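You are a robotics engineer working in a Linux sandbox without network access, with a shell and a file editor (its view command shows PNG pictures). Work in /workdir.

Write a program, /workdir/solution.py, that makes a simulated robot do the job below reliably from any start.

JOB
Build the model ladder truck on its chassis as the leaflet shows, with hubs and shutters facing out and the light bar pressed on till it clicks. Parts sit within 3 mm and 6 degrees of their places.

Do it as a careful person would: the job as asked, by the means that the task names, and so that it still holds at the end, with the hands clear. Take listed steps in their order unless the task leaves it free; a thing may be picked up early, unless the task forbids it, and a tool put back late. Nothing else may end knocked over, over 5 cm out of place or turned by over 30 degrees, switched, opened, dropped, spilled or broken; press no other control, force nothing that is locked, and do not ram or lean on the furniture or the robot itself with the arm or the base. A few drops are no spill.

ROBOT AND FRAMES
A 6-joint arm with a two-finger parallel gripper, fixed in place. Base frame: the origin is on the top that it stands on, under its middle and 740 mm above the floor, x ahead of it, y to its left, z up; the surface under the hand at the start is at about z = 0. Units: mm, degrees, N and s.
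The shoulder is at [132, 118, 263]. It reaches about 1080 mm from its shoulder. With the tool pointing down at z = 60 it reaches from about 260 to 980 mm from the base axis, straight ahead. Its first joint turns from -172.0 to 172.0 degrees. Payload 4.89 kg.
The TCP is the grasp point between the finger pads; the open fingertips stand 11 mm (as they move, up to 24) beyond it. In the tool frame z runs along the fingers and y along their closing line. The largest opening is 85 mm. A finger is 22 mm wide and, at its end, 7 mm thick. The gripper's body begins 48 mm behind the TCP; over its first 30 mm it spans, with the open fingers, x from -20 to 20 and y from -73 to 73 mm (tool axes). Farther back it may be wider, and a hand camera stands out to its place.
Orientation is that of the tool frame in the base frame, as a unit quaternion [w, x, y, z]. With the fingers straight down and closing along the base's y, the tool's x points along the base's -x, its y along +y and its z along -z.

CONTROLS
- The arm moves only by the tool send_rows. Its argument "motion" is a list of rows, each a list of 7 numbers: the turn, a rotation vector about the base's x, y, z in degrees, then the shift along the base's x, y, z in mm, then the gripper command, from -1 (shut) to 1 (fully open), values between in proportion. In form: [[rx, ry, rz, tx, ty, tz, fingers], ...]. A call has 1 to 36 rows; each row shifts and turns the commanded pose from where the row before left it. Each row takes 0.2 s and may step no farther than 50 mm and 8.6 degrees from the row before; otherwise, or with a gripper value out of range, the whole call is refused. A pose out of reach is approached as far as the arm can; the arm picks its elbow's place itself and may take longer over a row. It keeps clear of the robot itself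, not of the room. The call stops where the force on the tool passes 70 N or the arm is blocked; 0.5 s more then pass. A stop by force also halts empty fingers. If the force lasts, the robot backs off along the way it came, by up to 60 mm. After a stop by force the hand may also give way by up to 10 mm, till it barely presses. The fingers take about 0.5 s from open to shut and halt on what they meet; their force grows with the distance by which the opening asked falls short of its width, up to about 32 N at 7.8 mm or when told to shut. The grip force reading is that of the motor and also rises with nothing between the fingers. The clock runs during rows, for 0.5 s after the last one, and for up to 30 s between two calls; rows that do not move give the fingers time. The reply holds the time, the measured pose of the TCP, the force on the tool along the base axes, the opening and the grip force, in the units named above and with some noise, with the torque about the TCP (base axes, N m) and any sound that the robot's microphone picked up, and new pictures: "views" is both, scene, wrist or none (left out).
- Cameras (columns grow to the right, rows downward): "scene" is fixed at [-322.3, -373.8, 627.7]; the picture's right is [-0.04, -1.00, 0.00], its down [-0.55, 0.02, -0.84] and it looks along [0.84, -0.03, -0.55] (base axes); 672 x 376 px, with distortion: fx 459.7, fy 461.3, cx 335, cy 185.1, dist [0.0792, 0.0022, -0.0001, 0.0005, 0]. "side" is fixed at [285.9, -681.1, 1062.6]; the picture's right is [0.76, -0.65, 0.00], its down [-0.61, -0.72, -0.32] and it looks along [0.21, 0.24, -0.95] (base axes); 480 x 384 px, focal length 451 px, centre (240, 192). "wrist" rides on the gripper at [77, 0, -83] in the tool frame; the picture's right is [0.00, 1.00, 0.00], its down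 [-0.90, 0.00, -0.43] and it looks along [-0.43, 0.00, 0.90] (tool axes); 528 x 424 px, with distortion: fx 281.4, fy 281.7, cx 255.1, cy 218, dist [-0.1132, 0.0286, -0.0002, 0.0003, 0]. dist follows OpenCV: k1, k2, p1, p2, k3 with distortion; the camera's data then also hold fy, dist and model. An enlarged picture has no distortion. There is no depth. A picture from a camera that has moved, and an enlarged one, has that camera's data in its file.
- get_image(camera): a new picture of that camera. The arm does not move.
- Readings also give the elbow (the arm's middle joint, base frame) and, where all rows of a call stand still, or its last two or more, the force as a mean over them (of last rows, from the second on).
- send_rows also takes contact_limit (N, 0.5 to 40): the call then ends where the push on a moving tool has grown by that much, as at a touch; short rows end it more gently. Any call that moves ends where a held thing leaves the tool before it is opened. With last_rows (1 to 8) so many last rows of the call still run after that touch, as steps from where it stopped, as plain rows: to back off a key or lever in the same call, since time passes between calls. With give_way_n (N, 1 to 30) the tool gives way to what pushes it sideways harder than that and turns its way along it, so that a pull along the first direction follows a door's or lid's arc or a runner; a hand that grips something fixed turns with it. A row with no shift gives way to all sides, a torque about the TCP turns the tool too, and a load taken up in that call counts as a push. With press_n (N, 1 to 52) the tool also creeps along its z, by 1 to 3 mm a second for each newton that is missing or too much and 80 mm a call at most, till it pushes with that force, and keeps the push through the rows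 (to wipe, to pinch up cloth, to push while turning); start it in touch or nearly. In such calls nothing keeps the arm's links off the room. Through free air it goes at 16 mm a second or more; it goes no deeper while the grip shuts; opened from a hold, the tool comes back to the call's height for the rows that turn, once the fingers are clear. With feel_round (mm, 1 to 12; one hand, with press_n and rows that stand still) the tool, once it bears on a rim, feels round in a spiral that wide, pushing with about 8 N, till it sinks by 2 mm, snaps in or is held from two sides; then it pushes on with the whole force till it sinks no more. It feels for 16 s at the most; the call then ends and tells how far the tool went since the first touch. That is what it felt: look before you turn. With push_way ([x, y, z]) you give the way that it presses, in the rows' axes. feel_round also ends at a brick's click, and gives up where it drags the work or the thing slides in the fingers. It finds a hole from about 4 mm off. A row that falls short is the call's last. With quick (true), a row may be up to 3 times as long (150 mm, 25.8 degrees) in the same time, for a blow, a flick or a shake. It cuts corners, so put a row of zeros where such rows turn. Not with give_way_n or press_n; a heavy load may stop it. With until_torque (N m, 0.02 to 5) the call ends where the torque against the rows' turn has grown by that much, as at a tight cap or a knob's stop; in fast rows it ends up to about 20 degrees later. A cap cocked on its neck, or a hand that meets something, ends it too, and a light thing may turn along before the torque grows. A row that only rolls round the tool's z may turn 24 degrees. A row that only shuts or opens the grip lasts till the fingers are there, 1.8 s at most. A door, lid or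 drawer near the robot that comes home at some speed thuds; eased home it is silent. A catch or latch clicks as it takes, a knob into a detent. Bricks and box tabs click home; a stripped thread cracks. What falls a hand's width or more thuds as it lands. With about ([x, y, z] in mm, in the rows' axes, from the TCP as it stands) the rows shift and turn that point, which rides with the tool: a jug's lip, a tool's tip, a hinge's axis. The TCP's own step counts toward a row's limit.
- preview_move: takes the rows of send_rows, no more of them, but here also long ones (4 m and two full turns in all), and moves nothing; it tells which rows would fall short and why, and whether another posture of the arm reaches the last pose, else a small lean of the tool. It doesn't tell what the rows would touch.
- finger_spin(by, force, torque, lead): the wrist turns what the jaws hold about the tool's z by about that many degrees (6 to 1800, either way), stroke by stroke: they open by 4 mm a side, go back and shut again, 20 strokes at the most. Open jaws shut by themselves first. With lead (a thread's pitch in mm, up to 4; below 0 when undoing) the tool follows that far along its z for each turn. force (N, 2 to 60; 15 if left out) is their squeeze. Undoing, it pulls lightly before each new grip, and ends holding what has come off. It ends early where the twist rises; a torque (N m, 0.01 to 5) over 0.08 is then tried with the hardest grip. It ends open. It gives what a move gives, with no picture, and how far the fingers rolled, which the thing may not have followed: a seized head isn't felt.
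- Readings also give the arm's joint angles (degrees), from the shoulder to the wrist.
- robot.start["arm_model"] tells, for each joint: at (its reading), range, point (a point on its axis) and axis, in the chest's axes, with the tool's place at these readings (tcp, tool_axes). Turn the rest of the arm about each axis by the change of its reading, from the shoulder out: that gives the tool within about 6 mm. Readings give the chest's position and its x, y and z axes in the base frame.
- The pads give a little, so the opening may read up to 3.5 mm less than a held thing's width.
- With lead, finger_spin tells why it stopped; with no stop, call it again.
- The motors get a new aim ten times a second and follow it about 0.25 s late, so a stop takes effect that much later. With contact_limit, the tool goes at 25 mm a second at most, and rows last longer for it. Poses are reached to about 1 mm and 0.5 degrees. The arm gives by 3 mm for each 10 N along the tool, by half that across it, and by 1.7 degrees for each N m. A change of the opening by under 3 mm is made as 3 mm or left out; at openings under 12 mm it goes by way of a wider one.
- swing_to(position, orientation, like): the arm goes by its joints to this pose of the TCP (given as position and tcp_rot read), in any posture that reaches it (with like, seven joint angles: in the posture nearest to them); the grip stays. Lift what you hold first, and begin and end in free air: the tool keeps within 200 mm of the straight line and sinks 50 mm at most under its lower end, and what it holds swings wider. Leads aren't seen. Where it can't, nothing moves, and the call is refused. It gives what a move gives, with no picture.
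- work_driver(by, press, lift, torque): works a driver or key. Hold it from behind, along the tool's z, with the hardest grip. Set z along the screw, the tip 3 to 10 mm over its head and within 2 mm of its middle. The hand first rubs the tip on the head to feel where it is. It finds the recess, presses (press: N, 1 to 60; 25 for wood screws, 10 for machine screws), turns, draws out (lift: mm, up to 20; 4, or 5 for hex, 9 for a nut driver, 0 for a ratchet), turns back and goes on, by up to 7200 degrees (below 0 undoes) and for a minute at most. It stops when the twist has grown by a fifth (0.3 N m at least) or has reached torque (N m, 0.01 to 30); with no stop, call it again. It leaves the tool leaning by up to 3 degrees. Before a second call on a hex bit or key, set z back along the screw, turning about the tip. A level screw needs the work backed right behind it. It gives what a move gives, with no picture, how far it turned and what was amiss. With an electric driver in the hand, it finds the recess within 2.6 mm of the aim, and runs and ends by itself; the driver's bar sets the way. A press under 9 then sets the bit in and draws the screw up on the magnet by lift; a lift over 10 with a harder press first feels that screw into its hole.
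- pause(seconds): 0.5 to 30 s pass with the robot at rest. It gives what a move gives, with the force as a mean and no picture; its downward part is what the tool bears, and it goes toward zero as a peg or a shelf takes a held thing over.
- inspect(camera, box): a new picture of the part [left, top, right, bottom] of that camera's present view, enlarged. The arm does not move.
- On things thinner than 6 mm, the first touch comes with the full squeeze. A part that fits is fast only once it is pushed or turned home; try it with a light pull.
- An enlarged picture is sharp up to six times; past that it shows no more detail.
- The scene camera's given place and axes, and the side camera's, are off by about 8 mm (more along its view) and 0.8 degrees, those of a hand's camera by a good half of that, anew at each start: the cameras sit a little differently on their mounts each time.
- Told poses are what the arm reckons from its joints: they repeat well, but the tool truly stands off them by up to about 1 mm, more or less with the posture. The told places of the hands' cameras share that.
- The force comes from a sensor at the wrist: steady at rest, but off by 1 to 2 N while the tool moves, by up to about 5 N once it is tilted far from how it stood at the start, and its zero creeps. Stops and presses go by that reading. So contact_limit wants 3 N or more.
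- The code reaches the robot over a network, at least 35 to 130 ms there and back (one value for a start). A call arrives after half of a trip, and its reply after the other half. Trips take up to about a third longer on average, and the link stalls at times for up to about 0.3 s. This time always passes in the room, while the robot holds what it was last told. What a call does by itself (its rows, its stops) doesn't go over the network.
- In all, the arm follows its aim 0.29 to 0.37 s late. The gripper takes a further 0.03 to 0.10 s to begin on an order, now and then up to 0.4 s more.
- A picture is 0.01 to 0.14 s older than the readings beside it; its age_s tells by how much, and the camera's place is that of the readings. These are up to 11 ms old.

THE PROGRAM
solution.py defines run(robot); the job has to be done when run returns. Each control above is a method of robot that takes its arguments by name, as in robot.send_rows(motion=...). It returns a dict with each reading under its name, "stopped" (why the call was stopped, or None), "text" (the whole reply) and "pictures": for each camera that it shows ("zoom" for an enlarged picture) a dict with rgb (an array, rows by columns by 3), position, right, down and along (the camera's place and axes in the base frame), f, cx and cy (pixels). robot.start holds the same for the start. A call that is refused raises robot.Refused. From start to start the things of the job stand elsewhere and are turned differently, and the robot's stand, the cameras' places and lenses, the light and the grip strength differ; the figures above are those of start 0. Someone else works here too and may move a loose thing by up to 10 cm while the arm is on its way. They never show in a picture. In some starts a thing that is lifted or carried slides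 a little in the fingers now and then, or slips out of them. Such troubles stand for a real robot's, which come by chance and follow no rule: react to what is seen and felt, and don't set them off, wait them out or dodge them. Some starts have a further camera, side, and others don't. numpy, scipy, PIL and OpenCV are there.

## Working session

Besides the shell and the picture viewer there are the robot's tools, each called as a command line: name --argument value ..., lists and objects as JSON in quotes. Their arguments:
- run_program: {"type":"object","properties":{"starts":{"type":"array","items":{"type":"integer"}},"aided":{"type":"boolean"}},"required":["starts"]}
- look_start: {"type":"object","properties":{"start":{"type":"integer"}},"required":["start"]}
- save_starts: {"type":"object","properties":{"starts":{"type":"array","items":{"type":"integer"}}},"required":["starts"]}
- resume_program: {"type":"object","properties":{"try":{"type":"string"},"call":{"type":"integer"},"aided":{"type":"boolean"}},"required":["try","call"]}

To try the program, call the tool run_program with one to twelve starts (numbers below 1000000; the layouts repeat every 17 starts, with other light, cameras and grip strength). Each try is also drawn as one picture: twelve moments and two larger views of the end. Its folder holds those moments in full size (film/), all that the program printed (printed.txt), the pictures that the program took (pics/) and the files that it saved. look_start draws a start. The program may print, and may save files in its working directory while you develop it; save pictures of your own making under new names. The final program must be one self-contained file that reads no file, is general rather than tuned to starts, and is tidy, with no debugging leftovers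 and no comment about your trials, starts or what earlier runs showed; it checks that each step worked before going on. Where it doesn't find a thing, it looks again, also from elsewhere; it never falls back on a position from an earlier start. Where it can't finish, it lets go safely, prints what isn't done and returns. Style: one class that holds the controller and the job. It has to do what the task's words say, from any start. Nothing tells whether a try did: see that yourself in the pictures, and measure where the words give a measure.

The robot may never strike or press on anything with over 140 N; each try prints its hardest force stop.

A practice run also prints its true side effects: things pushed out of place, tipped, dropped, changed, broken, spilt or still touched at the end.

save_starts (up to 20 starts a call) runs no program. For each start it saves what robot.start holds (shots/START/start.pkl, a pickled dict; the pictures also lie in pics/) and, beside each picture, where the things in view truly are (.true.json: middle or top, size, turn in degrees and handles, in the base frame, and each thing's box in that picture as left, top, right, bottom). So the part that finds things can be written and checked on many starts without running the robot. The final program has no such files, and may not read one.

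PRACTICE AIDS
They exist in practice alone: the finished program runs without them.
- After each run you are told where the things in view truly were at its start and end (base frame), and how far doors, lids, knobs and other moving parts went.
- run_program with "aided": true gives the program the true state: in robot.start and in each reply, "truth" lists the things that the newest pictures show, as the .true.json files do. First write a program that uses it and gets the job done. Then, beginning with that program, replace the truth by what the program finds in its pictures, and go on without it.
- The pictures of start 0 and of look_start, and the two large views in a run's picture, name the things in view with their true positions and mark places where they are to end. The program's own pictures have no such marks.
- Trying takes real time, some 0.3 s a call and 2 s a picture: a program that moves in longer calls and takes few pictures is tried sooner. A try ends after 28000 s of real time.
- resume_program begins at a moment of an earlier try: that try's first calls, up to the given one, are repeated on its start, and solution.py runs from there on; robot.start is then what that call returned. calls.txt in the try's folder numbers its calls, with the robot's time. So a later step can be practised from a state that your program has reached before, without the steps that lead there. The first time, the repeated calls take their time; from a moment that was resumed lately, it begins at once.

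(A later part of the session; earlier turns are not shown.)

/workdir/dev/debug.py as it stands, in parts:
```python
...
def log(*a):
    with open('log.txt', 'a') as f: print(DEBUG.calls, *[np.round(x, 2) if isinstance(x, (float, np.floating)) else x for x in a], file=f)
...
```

```bash
cd /workdir && cat runs/032_start211/log.txt | cut -c1-220 | head -150; cat dev/t_mem.py; cat dev/debug.py
```

```text
87 calibrated [ 5.16  2.92  1.19  0.54 -0.15 -0.24] [ 660.63 -429.35    8.29] -45.17 0.78 [5. 0. 0.]
87 search lower ladder True [0.52 0.49 0.44 0.44] [-19.66 -76.65   1.02  -0.     0.06   1.  ]
87 ===== wheel
93 examine wheel r0.65 s0.71 c0.92 n412 lead 90 [-0.39 -0.46  0.35 -1.19 -0.31  0.22]
93 plan w28+14 tip [ 0. -6. 17.] dir [0. 0. 1.] lean 0 cost 3.45  
97 pick wheel r0.65 s0.71 c0.92 n226 [ 0.03  0.15  0.01 -0.    0.   -0.05]
103   shut 27.6 4.5 of 28.0 at [ 0.31 -0.36  0.15 -0.04  0.1   0.06] [ 0.2 -0.3  0.6]
105   hold r0.58 s0.67 c0.86 n203 [0.09 0.06 0.13] [-0.01 -0.27  0.01] 27.6
108   hold r0.48 s0.61 c0.79 n113 [ 0.08  0.03 -0.04] [0.03 0.06 0.  ] 27.6
108   truck s0.55 n583 [-0.93 -4.76  0.12  0.01  0.02 -0.05]
113   hold r0.39 s0.52 c0.75 n112 [-0.01 -0.05 -0.04] [-0.01  0.03 -0.02] 27.6
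113   truck s0.54 n1011 [ 0.12 -0.04  0.21 -0.01  0.01  0.02]
114   base at -1.03 [ 0.3 -0.5  1. ]
117   at gate [-0.07 -0.19  0.24 -0.12  0.1   0.12] [ 0.2 -0.1  0.1]
119   hold r0.44 s0.54 c0.80 n111 [-0.02  0.01 -0.  ] [ 0.   -0.02  0.03] 27.6
119   truck s0.56 n482 [ 0.28 -0.05 -0.06 -0.   -0.   -0.01]
119   short 5.42 [-0.4 -0.4 -0.1] [ 5.47 -0.16  0.65 -0.12  0.1   0.12]
121   hold r0.42 s0.54 c0.79 n113 [0.01 0.02 0.02] [ 0.   -0.04  0.  ] 27.6
121   truck s0.56 n495 [-0.1   0.08  0.09  0.    0.    0.03]
121   short 0.54 [-0.5 -0.5  0. ] [ 0.52 -0.    0.3  -0.12  0.1   0.12]
127   truck s0.56 n2727 [-1.32 -0.03 -0.03 -0.03 -0.01 -0.1 ]
127 check wheel r0.55 s0.66 c0.84 n279 lead 5 [ 4.83 -0.35 -1.02  0.85  1.2  -0.22]
133 examine wheel r0.58 s0.69 c0.84 n439 lead 14 [-0.05 -0.19 -0.23 -0.32  0.38  0.36]
137 examine wheel r0.61 s0.70 c0.88 n515 lead 13 [-0.03 -0.17 -0.27 -0.33  0.36  0.27]
141 examine wheel r0.61 s0.69 c0.88 n737 lead 30 [-0.09 -0.11 -0.25 -0.25  0.69  0.04]
141 plan w28+14 tip [ 0.  -9.   8.5] dir [-0. -0. -1.] lean 2 cost 3.39  
145 pick wheel r0.73 s0.73 c1.00 n73 [ 0.17  0.19 -0.01  0.01  0.   -0.  ]
147 TROUBLE the hand met something 9 mm before its goal
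154 examine wheel r0.71 s0.71 c1.00 n177 lead 1 [  0.17   0.06   0.07  -0.4   -0.18 179.31]
158 examine wheel r0.69 s0.70 c1.00 n307 lead 1 [  0.21  -0.16   0.13  -0.51   0.59 179.95]
161 examine wheel r0.70 s0.71 c1.00 n400 lead 12 [   0.13   -0.21    0.18    0.04   -0.66 -179.7 ]
161 plan w28+14 tip [0.  6.  8.5] dir [-0. -0. -1.] lean 13 cost 9.22 [0.   0.   1.   8.22] 
165 pick wheel r0.57 s0.59 c0.97 n155 [ 0.1   0.13  0.01  0.02  0.   -0.03]
171   shut 27.6 4.5 of 28.0 at [-0.04 -0.27 -0.01  0.44  0.05 -0.31] [ 1.1 -1.3  1. ]
174   hold r0.41 s0.49 c0.84 n121 [-0.28  0.09 -0.08] [0.02 0.11 0.01] 27.6
178   hold r0.53 s0.66 c0.81 n119 [-0.03  0.04  0.  ] [0.01 0.08 0.  ] 27.6
181 put down wheel 0 0.47 [ 0.3 -0.5  0.9]
189 examine wheel r0.71 s0.73 c0.98 n259 lead 53 [-0.07  0.46  0.06 -0.45  0.14  0.13]
189 plan w28+14 tip [ 0. -6. 11.] dir [-0. -0. -1.] lean 0 cost 3.93  
193 pick wheel r0.65 s0.66 c0.99 n151 [ 0.05 -0.05  0.02  0.01  0.    0.  ]
199   shut 28.1 5.3 of 28.0 at [-0.22 -0.49 -0.05  0.02  0.24  0.21] [-0.5 -0.5  0.7]
201   hold r0.69 s0.70 c0.99 n137 [0.06 0.14 0.05] [ 0.03 -0.02  0.01] 28.1
204   hold r0.65 s0.67 c0.96 n77 [-0.04 -0.05  0.  ] [-0.02 -0.    0.01] 28.1
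204   truck s0.55 n560 [ 2.31  0.22 -0.17  0.    0.02  0.11]
209   hold r0.52 s0.53 c0.98 n77 [0.04 0.04 0.01] [ 0.01  0.04 -0.04] 28.1
209   truck s0.51 n1272 [ 2.2   0.17  0.01 -0.04 -0.   -0.01]
210   base at -1.35 [-1.2  0.9  0. ]
213   at gate [0.23 0.45 0.75 0.19 0.09 0.03] [-1.4  1.  -0.4]
215   hold r0.49 s0.51 c0.97 n50 [ 0.01 -0.08 -0.02] [-0.02 -0.03  0.02] 28.1
215   truck s0.42 n653 [ 2.42 -0.27  0.06  0.01  0.   -0.24]
215 TROUBLE the truck is not where it was
280 find truck r0.76 s0.79 c0.97 n3605 lead inf [26.88 -0.19 -0.23 -0.05  0.07  0.04]
280   truck s0.71 n4376 [ 0.04 -0.06 -0.19 -0.21  0.08  0.03]
284   hold r0.67 s0.69 c0.98 n135 [-0.05  0.11 -0.03] [0.03 0.18 0.02] 28.1
287 put down wheel 23 0.29 [ 0.  -0.2  0.9]
295 examine wheel r0.59 s0.72 c0.82 n406 lead 36 [-0.05 -0.24  0.14  0.99 -0.15 -0.24]
298 examine wheel r0.60 s0.69 c0.87 n529 lead 66 [ 0.01 -0.32 -0.38 -0.02  0.01 -0.17]
298 plan w28+14 tip [ 0.  -6.  19.5] dir [0. 0. 1.] lean 5 cost 3.43  
302 pick wheel r0.57 s0.73 c0.78 n222 [ 0.02 -0.2  -0.    0.02  0.   -0.11]
308   shut 28.1 5.3 of 28.0 at [-0.32  0.07  0.01  0.14  0.32  0.21] [ 0.4 -0.8  0.6]
310   hold r0.50 s0.67 c0.74 n206 [-0.1   0.11  0.05] [-0.03 -0.57  0.01] 28.1
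313   hold r0.46 s0.60 c0.76 n113 [ 0.16 -0.09 -0.07] [ 0.04  0.38 -0.02] 28.1
313   truck s0.68 n524 [ 0.19  0.02  0.03  0.01 -0.01 -0.06]
318   hold r0.35 s0.47 c0.75 n114 [0.07 0.02 0.01] [0.   0.1  0.01] 28.1
318   truck s0.67 n941 [ 0.07 -0.02  0.07  0.02 -0.02  0.01]
319   base at -0.82 [-0.3 -0.4  0.8]
322   at gate [ 0.06  0.41  0.04 -0.37 -0.15  0.29] [ 0.2 -0.5  0.3]
324   hold r0.41 s0.52 c0.80 n114 [-0.06 -0.   -0.05] [-0.    0.03  0.02] 28.1
324   truck s0.69 n482 [ 0.1   0.11  0.17 -0.   -0.01 -0.02]
324   short 5.88 [-0.5 -0.1  0.1] [ 5.81 -0.21 -0.04 -0.03  0.24 -0.18]
326   hold r0.36 s0.48 c0.75 n113 [0.03 0.02 0.03] [ 0.01 -0.04 -0.01] 28.1
326   truck s0.69 n497 [ 0.01 -0.14  0.03 -0.   -0.02 -0.01]
326   short -0.5 [-1.5 -1.2  0.2] [-0.48  0.16 -0.2  -0.08  0.34 -0.07]
332   truck s0.76 n2704 [-0.32 -0.01 -0.11  0.08 -0.05 -0.12]
332 check wheel r0.53 s0.65 c0.82 n279 [-0.05  0.54 -0.27  0.59 -0.11 -0.02]
332 ===== wheel
338 examine wheel r0.66 s0.68 c0.97 n261 lead 32 [ 0.43  0.14 -0.53  1.3   0.07  0.31]
341 examine wheel r0.62 s0.72 c0.87 n472 lead 41 [ 0.41  0.26 -0.36  1.35  0.08  0.24]
341 plan w28+14 tip [ 0. -6. 11.] dir [-0. -0. -1.] lean 6 cost 3.49  
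345 pick wheel r0.63 s0.65 c0.98 n149 [-0.03 -0.15  0.02  0.01 -0.   -0.04]
351   shut 28.1 5.3 of 28.0 at [-0.45 -0.25 -0.02 -0.23  0.13  0.07] [ 0.7 -0.5  1. ]
353   hold r0.70 s0.71 c0.98 n142 [-0.05  0.12  0.01] [ 0.03 -0.03  0.03] 28.1
356   hold r0.65 s0.68 c0.95 n82 [-0.03 -0.    0.04] [-0.   -0.01 -0.02] 28.1
356   truck s0.78 n578 [-0.05  0.69 -0.02 -0.01  0.05  0.06]
361   hold r0.49 s0.50 c0.98 n81 [ 0.08 -0.02  0.  ] [-0.    0.07 -0.01] 28.1
361   truck s0.78 n1102 [ 0.1   0.04  0.29  0.    0.05 -0.03]
362   base at -0.92 [-0.2 -0.2  0.8]
365   at gate [-0.16 -0.42  0.02 -0.28  0.28  0.18] [-0.7 -0.6 -0.1]
367   hold r0.43 s0.45 c0.95 n53 [ 0.04 -0.03 -0.01] [-0.01 -0.03  0.01] 28.1
367   truck s0.75 n601 [ 0.25  0.09  0.27 -0.01 -0.    0.02]
367   short 5.33 [-0.3 -0.6  0.3] [-5.28  0.54  0.    0.21 -0.01 -0.29]
369   hold r0.66 s0.68 c0.96 n22 [0.02 0.01 0.  ] [ 0.01 -0.07 -0.01] 28.1
369   truck s0.74 n591 [-0.13 -0.08 -0.15  0.01  0.02 -0.02]
369   short 0.07 [-0.1 -0.4 -0.2] [-0.19  0.24  0.3   0.21 -0.01 -0.29]
375   truck s0.70 n1754 [-0.12 -0.29 -0.54 -0.03 -0.02  0.03]
375 check wheel r0.59 s0.60 c0.99 n148 lead 13 [ -0.2   -0.16  -0.39  -0.05  -0.35 179.38]
381 examine wheel r0.57 s0.68 c0.84 n418 lead 13 [   0.     -0.04    0.23    0.27   -0.38 -179.21]
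384 examine wheel r0.61 s0.70 c0.87 n493 lead 12 [   0.02   -0.07    0.22    0.65   -0.36 -179.24]
387 examine wheel r0.58 s0.69 c0.84 n730 lead 7 [   0.13   -0.02    0.11    0.84   -0.46 -179.66]
387 plan w28+14 tip [ 0.   -8.04  7.75] dir [ 0.    0.17 -0.98] lean 10 cost 4.01  
391 pick wheel r0.74 s0.74 c1.00 n90 [ 0.26  0.24 -0.01  0.01  0.    0.04]
397   shut 28.1 5.3 of 28.0 at [ 0.08  0.12 -0.44 -0.04  0.22 -0.41] [-0.4 -0.2 -0.2]
400   hold r0.67 s0.68 c0.99 n143 [-0.01  0.14 -0.  ] [0.03 0.07 0.03] 28.1
403   hold r0.65 s0.69 c0.95 n80 [-0.05  0.01 -0.  ] [ 0.  -0.1  0. ] 28.1
403   truck s0.75 n616 [ 0.04  0.33  0.09  0.01  0.04 -0.04]
408   hold r0.52 s0.53 c0.99 n79 [0.07 0.   0.01] [-0.    0.08  0.01] 28.1
408   truck s0.75 n1096 [ 0.08  0.07  0.19  0.    0.05 -0.  ]
409   base at -1.02 [-0.3 -1.   0.2]
412   at gate [-0.57 -0.46 -0.28 -0.24  0.09  0.4 ] [-0.2 -0.8 -0.4]
414   hold r0.54 s0.56 c0.97 n64 [ 0.   -0.03 -0.01] [-0.   -0.02 -0.01] 28.1
414   truck s0.75 n589 [ 0.35 -0.04  0.32 -0.   -0.    0.01]
414   short 5.39 [-0.7 -0.4 -0.5] [-5.32  0.78 -1.15 -0.15 -0.02 -0.1 ]
416   hold r0.64 s0.64 c1.00 n32 [-0.05 -0.05 -0.01] [-0.01  0.11 -0.01] 28.1
416   truck s0.76 n585 [-0.27 -0.25 -0.03  0.01  0.    0.02]
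416   short -0.18 [-2.1 -1.1 -0.3] [ 0.02  0.55 -0.1  -0.   -0.08 -0.09]
422   truck s0.72 n1646 [-0.24  0.18 -0.39  0.02 -0.04  0.05]
422 check wheel r0.58 s0.58 c0.99 n147 lead 13 [ -0.13   0.5   -0.31   0.04  -0.63 179.23]
428 examine wheel r0.58 s0.68 c0.85 n418 lead 21 [  -0.06    0.58    0.49    0.41   -0.37 -178.95]
431 examine wheel r0.61 s0.70 c0.88 n491 lead 14 [  -0.17    0.5     0.21    0.54    0.13 -179.31]
434 examine wheel r0.59 s0.69 c0.85 n745 lead 19 [   0.04    0.51    0.16    1.08   -0.06 -179.55]
434 plan w28+14 tip [  0.   -10.19  19.94] dir [ 0.   -0.17  0.98] lean 10 cost 4.46  
438 pick wheel r0.61 s0.68 c0.91 n239 [-0.02 -0.17 -0.04  0.   -0.    0.16]
444   shut 27.6 4.8 of 28.0 at [ 0.04  0.07  0.04 -0.15 -0.26 -0.35] [-0.1  0.   0.3]
447   hold r0.58 s0.66 c0.89 n206 [-0.29  0.1  -0.1 ] [-0.03 -0.06  0.03] 27.6
450   hold r0.52 s0.61 c0.85 n116 [0.06 0.03 0.03] [0.06 0.25 0.01] 27.6
450   truck s0.70 n517 [ 0.   -0.63 -0.13 -0.    0.    0.05]
455   hold r0.48 s0.56 c0.87 n114 [ 0.03  0.02 -0.04] [0.   0.11 0.01] 27.6
455   truck s0.67 n948 [-0.12  0.08  0.13 -0.07 -0.    0.03]
456   base at -0.88 [ 0.2 -0.3  1.1]
459   at gate [ 0.76  0.33  0.05  0.06 -0.07  0.1 ] [-0.3 -0.4  0.4]
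461   hold r0.56 s0.61 c0.91 n114 [ 0.02 -0.03 -0.  ] [-0.   -0.01 -0.  ] 27.6
461   truck s0.70 n445 [-0.21  0.    0.26 -0.01 -0.01 -0.05]
461   short 5.44 [-0.7 -0.6  0.7] [ 5.36 -0.07  1.01  0.06  0.04 -0.41]
463   hold r0.54 s0.61 c0.89 n114 [ 0.02 -0.06  0.04] [-0.01 -0.05 -0.01] 27.6
463   truck s0.69 n458 [ 0.06  0.11  0.24 -0.01 -0.01  0.01]
463   short 0.45 [-0.4 -0.8  0.9] [ 0.27 -0.42  0.15  0.06  0.03 -0.52]
469   truck s0.73 n1600 [ 0.07  0.1  -0.67  0.09  0.01  0.01]
469 check wheel r0.51 s0.64 c0.80 n292 [ 0.04 -0.4  -0.34  0.7   0.12  0.1 ]
469 ===== wheel
469 CRASH Traceback (most recent call last):
  File "solution.py", line 2400, in dev_run
    try: b.work()
         ~~~~~~^^
  File "solution.py", line 2340, in work
    action()
    ~~~~~~^^
  File "solution.py", line 2321, in build
    self.mount(step)
    ~~~~~~~~~~^^^^^^
  File "solution.py", line 2272, in mount
"""peak memory of the heavy stages, offline"""
import sys,resource,tracemalloc,os; sys.path.insert(0,'/workdir/dev')
from ck import *
os.chdir('/tmp')
def stage(tag):
t0=time.time(); stage('import')
run='032_start206'; b=builder(run,87); vs=views(run,range(88)); sv=vs[:21]; stage('views')
plan=make_plan(sv,b.mat,(-300,-200),(300,200),b.room[:1]); f=detect(plan,KIT['chassis'],[],b.room[:0],False); stage('chassis')
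st=[vs[k:k+2] for k in range(21,33,2)]; calibrate(st,KIT['chassis'].model,b.chassis.pose,b.mount_error); stage('calibrate'); del st,vs,plan
old=b.pieces; b.pieces=[b.chassis]+[new_piece(s.name) for s in STEPS]
b.take_stock(sv); stage('stock')
print(max(min(apart(p.pose,q.pose)[0] for q in old if q.name==p.name) for p in b.pieces))
p=[q for q in b.pieces if q.name=='upper ladder'][0]; p.pose=None; p.fallen=True; b.take_stock(sv); stage('fallen'); print(p.pose is not None); del sv
for step in STEPS:
    p=b.next_piece(step); m=plan_move(p.kind,p.pose,b.seat_of(step),b.site(p))
    if step.name in('wheel','locker','tank','bell','upper ladder'):
        if step.name!='wheel': stage('plan '+step.name+' %d'%len(grips_of(p.kind).pose))
        if step is STEPS[3] or step.name in('locker','bell','upper ladder'):
            T=settled(p.kind,p.pose@pose(rotation=turn('x',100)),9); plan_move(p.kind,T,b.seat_of(step),b.site(p)); stage('  tumbled '+step.name)
    p.pose=b.seat_of(step); p.step=step
stage('end')
from grasp import *
import os, time, pickle, traceback
np.set_printoptions(precision=2, suppress=True, linewidth=200)
DEBUG = Record(pictures=0, calls=0, tools={})
def log(*a):
    with open('log.txt', 'a') as f: print(DEBUG.calls, *[np.round(x, 2) if isinstance(x, (float, np.floating)) else x for x in a], file=f)
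def off(A, B):
    """A in B's frame"""
    d = difference(inverse(B) @ A, np.eye(4)); return np.r_[d[3:], np.degrees(d[:3])]
def rated(r): return 'r%.2f s%.2f c%.2f n%d' % (r.rating, r.support, r.colour, r.count) + (' lead %.0f' % r.lead if hasattr(r, 'lead') else '')
def snap(tag, views, model, T, others=()):
    os.makedirs('fits', exist_ok=True); ims = []
    for v in views:
        im = v.rgb[:, :, ::-1].copy()
        for u in project(v, apply(T, visible_edges(v, model, T, 4, others).local))[0]:
            x, y = np.round(u).astype(int); im[y, x] = (255, 0, 255)
        ims.append(im)
    h = max(i.shape[0] for i in ims)
    DEBUG.pictures += 1
    cv2.imwrite('fits/%04d_%s.jpg' % (DEBUG.calls, tag.replace(' ', '_')), np.hstack([np.pad(i, ((0, h - i.shape[0]), (0, 0), (0, 0))) for i in ims]), [1, 88])
class Spy:
    def __init__(s, robot): s.r = robot; s.start = robot.start; s.Refused = robot.Refused
    def __getattr__(s, n):
        def call(**k):
            r = getattr(s.r, n)(**k); DEBUG.calls += 1
            if r.get('stopped') and 'as much as was asked' not in r['stopped']: log('   stopped:', r['stopped'])
            for l in r['text'].split('\n'):
                if n not in ('inspect', 'preview_move') and not l.startswith(('t:', 'position', 'tcp_rot', 'ft_', 'wrist_t', 'opening', 'grasp_f', 'joint', 'elbow', 'chest', 'stopped', 'mean force', 'stops so far')): log('   >>', l[:200])
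            return r
        return call
def checkpoint(b, step):
    st = dict(target=b.target, tool=b.tool, grip=b.grip, told_mount=b.told_mount, mount_error=b.mount_error, mat=b.mat, refused=b.refused, room=b.room,
              pieces=[(p.name, p.pose, -1 if p is b.chassis else None if not p.step else [s is p.step for s in STEPS].index(True)) for p in b.pieces], lens=b.lens)
    os.makedirs('ck', exist_ok=True); pickle.dump(st, open('ck/%d.pkl' % DEBUG.calls, 'wb')); log('=====', step.name)
def dump(tag, b, views, *more):
    if DEBUG.calls < 100: return
    vs = [Record(rgb=v.rgb, f=v.f, centre=v.centre, size=v.size, camera=v.camera, told=v.told, blockers=v.blockers) for v in views]
    pickle.dump(dict(views=vs, mat=b.mat, room=b.room, more=more, pieces=[(p.name, p.pose, bool(p.step), p.fallen) for p in b.pieces]), open('%s_%d.pkl' % (tag, DEBUG.calls), 'wb'))
def dev_run(robot):
    import traceback
    if RESUME:
        st = pickle.loads(RESUME[1]); DEBUG.calls = RESUME[0]
        b = TruckBuilder.__new__(TruckBuilder); b.robot = Spy(robot); b.note(robot.start if 'tcp_rot' in robot.start else b.robot.r.pause(seconds=0.5))
        if exceeds(b.tool, st['tool'], 5, 3): st.update(tool=b.tool, target=b.tool, grip=float(min(1, 2 * b.opening / FULL_OPENING - 1)))
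        ps = st.pop('pieces'); vars(b).update(st); b.held = None; b.shunned = []; b.heard = ''; b.pieces = [new_piece(n, T) for n, T, _ in ps]; b.chassis = b.pieces[0]; b.chassis.sure = True
        for p, (_, _, k) in zip(b.pieces, ps): p.step = None if k is None else Record(place=np.eye(4)) if k < 0 else STEPS[k]
    else: b = TruckBuilder(robot)
    t = time.time()
    try: b.work()
    except Exception: log('CRASH', traceback.format_exc()[-900:])
    log('END real %.0f s' % (time.time() - t))
DROP = 0.0
def sabotage(b, path, options):
    """practice only: drop some parts on the way"""
    p = b.held
    if not DROP or not p or len(path) > 33 or not exceeds(b.target, path[-1], 1.0, 1.0): return
    if not hasattr(DEBUG, 'rng'): DEBUG.rng = np.random.default_rng(int(abs(b.mat[0, 3]) * 1000)); DEBUG.left = {}
    if id(p) not in DEBUG.left: DEBUG.left[id(p)] = int(DEBUG.rng.integers(4, 42)) if DEBUG.rng.random() < DROP else 10 ** 6
    k = DEBUG.left[id(p)]; DEBUG.left[id(p)] -= len(path)
    if k >= len(path): return
    DEBUG.left[id(p)] = 10 ** 6
    rows = b.rows([b.target, *path[:k + 1]]); wide = min(1.0, 2 * (p.width + 6) / FULL_OPENING - 1)
    rows[-1][6] = wide; rows += [[0] * 6 + [wide]] * 2
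    b.note(b.robot.send_rows(motion=rows)); b.note(b.robot.send_rows(motion=[[0] * 6 + [b.grip]] * 3)); b.target = b.tool
    log('DROP', p.name, 'at', apply(inverse(b.chassis.pose), apply(b.tool @ p.in_hand, p.kind.model.middle)))
    raise RuntimeError(f"the {p.name} was dropped")
RESUME = None
```

```bash
cd /workdir && ls runs/032_start211/fits | sed -n 1,80p | tr '\n' ' '; cat dev/show.py; grep -n "wheel" dev/kit.py | head -30
```

```text
0093_examine_wheel.jpg 0097_pick_wheel.jpg 0105_hold_wheel.jpg 0108_hold_wheel.jpg 0108_truck.jpg 0113_hold_wheel.jpg 0113_truck.jpg 0119_hold_wheel.jpg 0119_truck.jpg 0121_hold_wheel.jpg 0121_truck.jpg 0127_check_wheel.jpg 0127_truck.jpg 0141_examine_wheel.jpg 0145_pick_wheel.jpg 0161_examine_wheel.jpg 0165_pick_wheel.jpg 0174_hold_wheel.jpg 0178_hold_wheel.jpg 0189_examine_wheel.jpg 0193_pick_wheel.jpg 0201_hold_wheel.jpg 0204_hold_wheel.jpg 0204_truck.jpg 0209_hold_wheel.jpg 0209_truck.jpg 0215_hold_wheel.jpg 0215_truck.jpg 0284_hold_wheel.jpg 0298_examine_wheel.jpg 0302_pick_wheel.jpg 0310_hold_wheel.jpg 0313_hold_wheel.jpg 0318_hold_wheel.jpg 0324_hold_wheel.jpg 0326_hold_wheel.jpg 0332_check_wheel.jpg 0341_examine_wheel.jpg 0345_pick_wheel.jpg 0353_hold_wheel.jpg 0356_hold_wheel.jpg 0361_hold_wheel.jpg 0367_hold_wheel.jpg 0369_hold_wheel.jpg 0375_check_wheel.jpg 0387_examine_wheel.jpg 0391_pick_wheel.jpg 0400_hold_wheel.jpg 0403_hold_wheel.jpg 0408_hold_wheel.jpg 0414_hold_wheel.jpg 0416_hold_wheel.jpg 0422_check_wheel.jpg 0434_examine_wheel.jpg 0438_pick_wheel.jpg 0447_hold_wheel.jpg 0450_hold_wheel.jpg 0455_hold_wheel.jpg 0461_hold_wheel.jpg 0463_hold_wheel.jpg 0469_check_wheel.jpg """show.py height cols files... -> /tmp/m.png"""
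import cv2,numpy as np,sys
h=int(sys.argv[1]); w=int(sys.argv[2]); ims=[cv2.imread(f) for f in sys.argv[3:]]
ims=[cv2.resize(i,None,fx=h/i.shape[0],fy=h/i.shape[0],interpolation=cv2.INTER_AREA if h<i.shape[0] else cv2.INTER_CUBIC) for i in ims]
rows=[np.hstack(ims[k:k+w]) for k in range(0,len(ims),w)]; W=max(r.shape[1] for r in rows)
cv2.imwrite('/tmp/m.png',np.vstack([np.pad(r,((0,0),(0,W-r.shape[1]),(0,0))) for r in rows]))
70:def wheel_kind():
202:KIT = {"chassis": chassis_kind(), "cradle": cradle_kind(), "wheel": wheel_kind(), "bumper": bumper_kind(),
207:KIT["cradled wheel"] = kind(shape(*KIT["wheel"].model.solids, *KIT["cradle"].model.solids), [(17.3, 12.15, (0, 28))],
212:    ("wheel", (FRONT_AXLE, -24, 15), 0, None), ("wheel", (REAR_AXLE, -24, 15), 0, None),
213:    ("wheel", (FRONT_AXLE, 24, 15), 180, None), ("wheel", (REAR_AXLE, 24, 15), 180, None),
224:                "upper ladder", "pivot", "wheel", "bumper", "light bar", "bell", "ladder rest"]
```

```bash
cd /workdir && f=runs/032_start211/fits; python dev/show.py 300 1 $f/0341_examine_wheel.jpg $f/0375_check_wheel.jpg $f/0387_examine_wheel.jpg $f/0469_check_wheel.jpg
```

```text
(no output)
```

View /tmp/m.png

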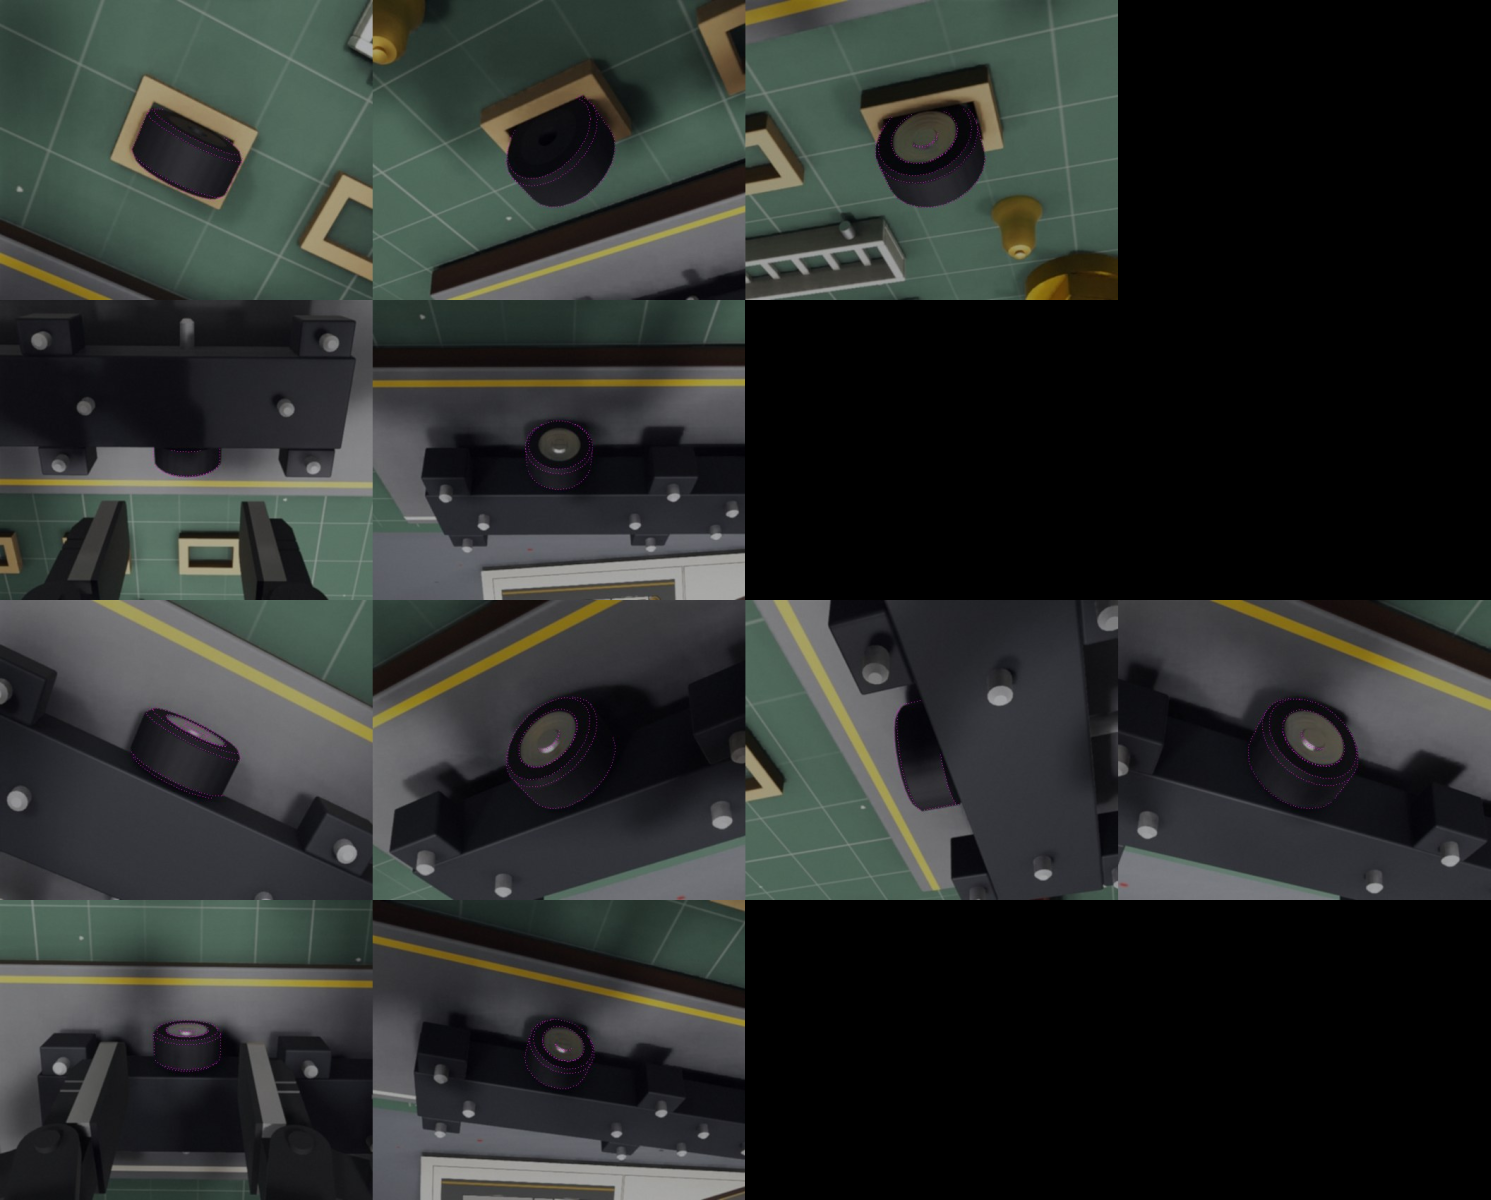

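```bash
cd /workdir && cat dev/ck.py && sed -n 1,100p dev/kit.py && for d in runs/02[3-9]_* runs/03*; do [ -f $d/log.txt ] && python - "$d" <<'E'
import sys,re,numpy as np
t=open(sys.argv[1]+'/log.txt').read()
s=np.array([float(x) for x in re.findall(r'truck s([\d.]+) n\d\d\d',t)])
l=[int(x) for x in re.findall(r'check wheel .* lead (\d+)',t)]
e=[int(x) for x in re.findall(r'examine wheel .* lead (\d+)',t)]
if len(s): print(sys.argv[1][5:],len(s),'truck',np.round(np.percentile(s,[0,3,10,50,90]),2),'wheel check lead',l[:6],'ex',e[:10])
E
done
```

```text
"""offline helpers: builder from a checkpoint, views of a run"""
import sys,pickle,time,glob,json; sys.path.insert(0,'/workdir')
from solution import *
def builder(run,call):
    st=pickle.load(open(glob.glob('/workdir/runs/%s*/ck/%d.pkl'%(run,call))[0],'rb'))
    b=TruckBuilder.__new__(TruckBuilder); ps=st.pop('pieces'); vars(b).update(st); b.held=None; b.shunned=[]; b.pieces=[new_piece(n,T) for n,T,_ in ps]; b.chassis=b.pieces[0]
    for p,(_,_,k) in zip(b.pieces,ps): p.step=None if k is None else Record(place=np.eye(4)) if k<0 else STEPS[k]
    return b
def views(run,calls):
    d=glob.glob('/workdir/runs/%s*'%run)[0]; tools,tm,X=pickle.load(open(d+'/tools.pkl','rb'))
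    fs=sorted(glob.glob(d+'/pics/*_zoom.png'),key=lambda f:int(f.split('/')[-1].split('_')[0])); out=[]
    for c,f in zip(sorted(tools),fs[-len(tools):]):
        if c in calls:
            j=json.load(open(f[:-3]+'json')); j['rgb']=cv2.imread(f)[:,:,::-1].copy(); v=make_view(j); v.tool=tools[c]; v.told=v.tool@tm; v.camera=v.told@X; v.call=c; out.append(v)
    return out
def draw(view,model,T,others=(),spacing=4):
    im=view.rgb[:,:,::-1].copy()
    for u in project(view,apply(T,visible_edges(view,model,T,spacing,others).local))[0]:
        x,y=np.round(u).astype(int); im[y,x]=(255,0,255)
    return im
from geom import *


# ---------------------------------------------------------------- the kit
# Each part has its origin in the middle of its underside; mounted, its x points to the truck's rear.

COLOURS = 9
BLACK, SILVER, WHITE, RED, BLUE, YELLOW, TAN, GREY, CHROME = range(COLOURS)
SIDES = (1, -1)
FRONT_AXLE, REAR_AXLE = -72.0, 52.0
FACES = [np.eye(3), turn("x", 90), turn("x", -90), turn("y", 90), turn("y", -90), turn("x", 180)]


def spans(*extents):
    return np.array([sorted(s) if np.ndim(s) else (-s, s) for s in extents], float)


def blocks(*extents):
    """Boxes for clearance checks; the rows of each are its middle, half size and three axes."""
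    limits = [spans(*e) for e in extents]
    return np.array([np.vstack([s.mean(1), np.ptp(s, axis=1) / 2, np.eye(3)]) for s in limits])


def distinct(rotations, alike):
    """Those of the rotations that lay a part on different sides."""
    kept = []
    for R in rotations:
        if not any(R[2] @ T[:3, :3] @ other[2] > 0.99 for T in alike for other in kept):
            kept.append(R)
    return kept


def tumbles(bulk):
    """The quarter and half turns that leave the outline of a part's largest block much the same."""
    middle, half = bulk[np.prod(bulk[:, 1], axis=1).argmax(), :2]
    rotations = [turn("z", yaw) @ face for face in FACES for yaw in (0, 90, 180, 270)][1:]
    return [pose(middle - R @ middle, R) for R in rotations if np.abs(np.abs(R) @ half - half).max() < 2.6]


def kind(model, extents, holds=(), alike=(), **details):
    """A kind of part: its looks, its bulk, the pairs of faces to hold it by, the turns that leave it alike."""
    record = Record(model=model, bulk=blocks(*extents), alike=[np.eye(4), *alike],
                    holds=[Record(axis="xyz".index(axis), patch=spans(*patch)) for axis, *patch in holds],
                    entry=6.0, way=np.array([0.0, 0.0, -1.0]), let_go=0.0, squeeze=5.3, snaps=False, mistakes=[])
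    record.faces, record.tumbles = distinct(FACES, record.alike), tumbles(record.bulk)
    record.stance = np.ptp(record.holds[0].patch[1]) - 9 if holds else 0.0
    vars(record).update(details)
    return record


def about(axis, *angles, point=(0, 0, 0)):
    return [pose(point - turn(axis, a) @ point, turn(axis, a)) for a in angles]


def chassis_kind():
    base, frame, nose = (145, 55, (0, 14)), ((-102, 110), 17, (23.5, 44)), ((-121, -100), 17, (23.5, 30))
    outriggers = [((x - 9, x + 9), (17 * k, 29 * k), (28, 44)) for x in (5, 99) for k in SIDES]
    pegs = [(x, 0, 44) for x in (-88, -56, 17, 87)]
    pegs += [(x, y * k, z) for x, y, z in [(-24, 10, 44), (5, 22.3, 44), (99, 22.3, 44), (-112, 11, 30)] for k in SIDES]
    axles = [(x, k) for x in (FRONT_AXLE, REAR_AXLE) for k in SIDES]
    model = shape(box(*base, GREY, 0.5), box(145, (-49.8, -46.6), (14, 14.05), YELLOW),
                  box(145, (46.6, 49.8), (14, 14.05), WHITE),
                  *[box(*e, BLACK, 0.5) for e in [frame, nose, *outriggers]], *[peg(*p, SILVER) for p in pegs],
                  *[peg(x, 17 * k, 29, SILVER, height=10.6, rotation=turn("x", -90 * k)) for x, k in axles])
    studs = [((x - 2.5, x + 2.5), (y - 2.5, y + 2.5), (z, z + 6)) for x, y, z in pegs]
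    stubs = [((x - 2.5, x + 2.5), (17 * k, 27.6 * k), (26.5, 31.5)) for x, k in axles]
    return kind(model, [base, frame, nose, *outriggers, *studs, *stubs], mistakes=about("z", 180))


def wheel_kind():
    axle = pose((0, 0, 14), turn("x", 90))
    model = shape(lathe([(12.7, -6.5), (14, -5.2), (14, 5.2), (12.7, 6.5)], BLACK, axle, 32),
                  lathe([(9, 6.5), (9, 6.6)], CHROME, axle), lathe([(3.8, 6.6), (3.8, 7)], CHROME, axle))
    return kind(model, [(14, 6.5, (0, 28))], [("x", 14, 5.2, (9, 19))],
                about("y", *range(15, 360, 15), point=np.array([0, 0, 14])),
                mistakes=about("z", 180), way=np.array([0.0, 1.0, 0.0]), entry=10.0)


def cradle_kind():
    walls = [(17.3, (7.2 * k, 12.15 * k), (0, 5.8)) for k in SIDES]
    walls += [((12.3 * k, 17.3 * k), 12.15, (0, 5.8)) for k in SIDES]
    return kind(shape(*[box(*e, TAN) for e in walls]), [(17.3, 12.15, (0, 5.8))], alike=about("z", 180))


def bumper_kind():
    outline = [(9, -29), (9, 29), (-4, 29), (-9, 23), (-9, -23), (-4, -29)]
    model = shape(prism(outline, (0, 12), SILVER, 0.3), peg(0, -20, 12, SILVER, 2.0, chamfer=1.1))
    return kind(model, [(9, 29, (0, 12)), (2, (-22, -18), (12, 18))],
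                [("y", (-4, 9), 29, (0, 12)), ("x", 9, 23, (0, 12))], mistakes=about("z", 180))


def floor_kind():
    plate, step, dash = (30, 29, (0, 3)), (26.5, 25.3, (3, 8.6)), ((-24, -19), 22, (8.6, 20.2))
    seats = [e for x in (0.3, 22.2) for e in [((x - 14, x), 21, (8.6, 14.6)), ((x - 4, x), 21, (14.6, 29))]]
    model = shape(box(*plate, GREY, 0.3), box(*step, GREY, 0.7), box(*dash, BLACK, 1.0),
                  *[box(*e, TAN, 1.0) for e in seats])
    return kind(model, [plate, step, dash, ((-13.7, 22.2), 21, (8.6, 29))],
                [("y", *step), ("x", *step), ("y", *plate)], mistakes=about("z", 90, 180, 270), stance=20.0)


023_start11 67 truck [0.64 0.67 0.7  0.75 0.8 ] wheel check lead [36, 1, 33, 26] ex [86, 28, 73, 80, 61]
023_start12 39 truck [0.65 0.66 0.7  0.76 0.8 ] wheel check lead [9, 7, 20, 18] ex [82, 81, 33, 63, 73, 40]
023_start6 47 truck [0.6  0.63 0.67 0.71 0.77] wheel check lead [30, 19] ex [82, 39, 66, 61, 36, 87]
023_start7 68 truck [0.66 0.68 0.69 0.74 0.8 ] wheel check lead [51, 46, 26, 22] ex [90, 34, 80, 88, 62]
025_start12 66 truck [0.69 0.71 0.72 0.76 0.81] wheel check lead [50, 43, 23, 27] ex [99, 21, 56, 91, 53]
025_start6 66 truck [0.63 0.66 0.68 0.72 0.78] wheel check lead [44, 46, 39, 24] ex [94, 30, 48, 91, 44]
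026_start0 19 truck [0.69 0.71 0.72 0.78 0.79] wheel check lead [26, 28] ex [99, 21, 55, 81, 86, 40]
026_start1 66 truck [0.64 0.67 0.68 0.72 0.79] wheel check lead [8, 67, 52, 55] ex [104, 15, 80, 99, 85]
026_start4 66 truck [0.57 0.61 0.68 0.73 0.8 ] wheel check lead [29, 50, 39, 27] ex [105, 23, 61, 93, 81]
026_start5 66 truck [0.68 0.69 0.7  0.74 0.8 ] wheel check lead [42, 56, 42, 30] ex [102, 22, 72, 91, 82]
026_start8 75 truck [0.58 0.62 0.65 0.74 0.79] wheel check lead [59, 25, 48, 36] ex [103, 22, 82, 108, 95]
026_start9 66 truck [0.68 0.69 0.7  0.74 0.8 ] wheel check lead [64, 62, 31, 30] ex [105, 19, 81, 102, 80]
027_start0 76 truck [0.62 0.69 0.72 0.76 0.81] wheel check lead [0, 40, 34, 30] ex [95, 20, 53, 78, 82, 45]
027_start10 66 truck [0.65 0.69 0.7  0.74 0.8 ] wheel check lead [39, 32, 34] ex [102, 20, 76, 92, 81]
027_start13 66 truck [0.65 0.66 0.68 0.73 0.78] wheel check lead [8, 63, 33, 34] ex [112, 15, 77, 107, 91]
027_start14 66 truck [0.61 0.66 0.69 0.73 0.8 ] wheel check lead [45, 50, 43, 36] ex [105, 18, 76, 99, 74]
027_start15 69 truck [0.64 0.69 0.72 0.77 0.8 ] wheel check lead [0, 9, 29, 19] ex [98, 16, 69, 86, 78]
027_start16 66 truck [0.66 0.67 0.7  0.74 0.79] wheel check lead [55, 45, 41, 26] ex [96, 22, 63, 87, 71]
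028_start102 66 truck [0.62 0.65 0.68 0.74 0.8 ] wheel check lead [54, 5, 48, 38] ex [106, 19, 76, 87, 87]
028_start103 67 truck [0.67 0.7  0.72 0.76 0.8 ] wheel check lead [2, 52, 55, 30] ex [106, 17, 73, 94, 86]
028_start104 39 truck [0.64 0.67 0.71 0.76 0.81] wheel check lead [46, 30, 39, 27] ex [100, 19, 65, 93, 59]
028_start105 65 truck [0.66 0.66 0.67 0.71 0.8 ] wheel check lead [56, 59, 31, 38] ex [102, 25, 85, 102, 104, 80]
028_start106 66 truck [0.65 0.67 0.7  0.74 0.8 ] wheel check lead [43, 59, 29, 50] ex [107, 18, 75, 103, 84]
028_start107 67 truck [0.63 0.67 0.7  0.74 0.8 ] wheel check lead [55, 53, 33, 44] ex [106, 21, 84, 100, 81]
028_start108 66 truck [0.66 0.68 0.69 0.73 0.8 ] wheel check lead [43, 43, 40, 28] ex [101, 17, 58, 94, 83]
028_start109 48 truck [0.64 0.66 0.69 0.74 0.79] wheel check lead [55, 66, 38, 51] ex [104, 16, 77, 101, 92]
028_start110 66 truck [0.58 0.61 0.65 0.7  0.78] wheel check lead [54, 58, 64, 37] ex [105, 16, 86, 108, 99]
029_start111 72 truck [0.69 0.7  0.72 0.76 0.8 ] wheel check lead [19, 61, 53, 31] ex [99, 6, 70, 6, 31, 25, 74, 96, 62, 72]
029_start112 26 truck [0.68 0.69 0.7  0.76 0.8 ] wheel check lead [1, 37, 31] ex [104, 19, 62, 68, 79, 73, 51, 137, 154, 123]
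029_start113 64 truck [0.67 0.68 0.7  0.73 0.8 ] wheel check lead [4, 43, 40, 28] ex [101, 65, 87, 23, 85, 90, 85, 103]
029_start114 56 truck [0.64 0.65 0.68 0.73 0.8 ] wheel check lead [49, 32, 57] ex [104, 19, 69, 70, 79, 86]
029_start115 69 truck [0.34 0.62 0.7  0.75 0.81] wheel check lead [36, 29, 36, 31] ex [110, 33, 101, 22, 80, 5, 234, 218, 20, 77]
029_start116 40 truck [0.47 0.5  0.6  0.7  0.75] wheel check lead [53, 64, 50, 51] ex [105, 74, 88, 14, 83, 99, 92]
030_start116 25 truck [0.6  0.61 0.63 0.73 0.8 ] wheel check lead [] ex []
031_start117 72 truck [0.58 0.61 0.67 0.75 0.8 ] wheel check lead [51, 9, 33, 66] ex [103, 17, 85, 105, 91, 13, 36, 27]
031_start118 71 truck [0.65 0.67 0.7  0.75 0.8 ] wheel check lead [24, 46, 30, 29] ex [105, 1, 1, 77, 21, 78, 1, 4, 42, 15]
031_start119 65 truck [0.58 0.65 0.65 0.72 0.8 ] wheel check lead [69, 56, 49] ex [105, 21, 77, 105, 88]
031_start120 36 truck [0.64 0.65 0.66 0.69 0.74] wheel check lead [32, 60, 48, 41] ex [103, 207, 26, 83, 99, 72]
031_start121 64 truck [0.63 0.67 0.7  0.77 0.81] wheel check lead [13, 8, 26, 35] ex [99, 0, 2, 49, 18, 43, 86, 84, 63]
032_start205 66 truck [0.68 0.69 0.71 0.76 0.81] wheel check lead [1, 9, 32, 31] ex [106, 16, 58, 92, 63]
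032_start206 44 truck [0.68 0.68 0.69 0.73 0.8 ] wheel check lead [55, 40, 25] ex [104, 21, 81, 103, 76]
032_start207 68 truck [0.58 0.62 0.65 0.73 0.8 ] wheel check lead [54, 54, 39, 27, 25] ex [105, 19, 75, 89, 76]
032_start208 41 truck [0.67 0.71 0.71 0.74 0.8 ] wheel check lead [32, 31, 48] ex [98, 13, 48, 86, 79]
032_start209 41 truck [0.67 0.68 0.7  0.73 0.79] wheel check lead [62, 56, 44, 46] ex [105, 16, 78, 108, 80]
032_start210 44 truck [0.68 0.69 0.7  0.74 0.79] wheel check lead [37, 27, 18] ex [95, 16, 50, 71, 74]
032_start211 29 truck [0.42 0.5  0.55 0.7  0.76] wheel check lead [5, 13, 13] ex [90, 14, 13, 30, 1, 1, 12, 53, 36, 66]
032_start214 41 truck [0.66 0.67 0.69 0.72 0.8 ] wheel check lead [34, 27, 39, 30] ex [102, 11, 62, 102, 76]
032_start216 44 truck [0.68 0.68 0.69 0.72 0.8 ] wheel check lead [57, 54, 40] ex [102, 17, 60, 100, 63]
032_start217 41 truck [0.67 0.69 0.71 0.75 0.79] wheel check lead [5, 9, 50, 30] ex [105, 16, 77, 105, 91]
```

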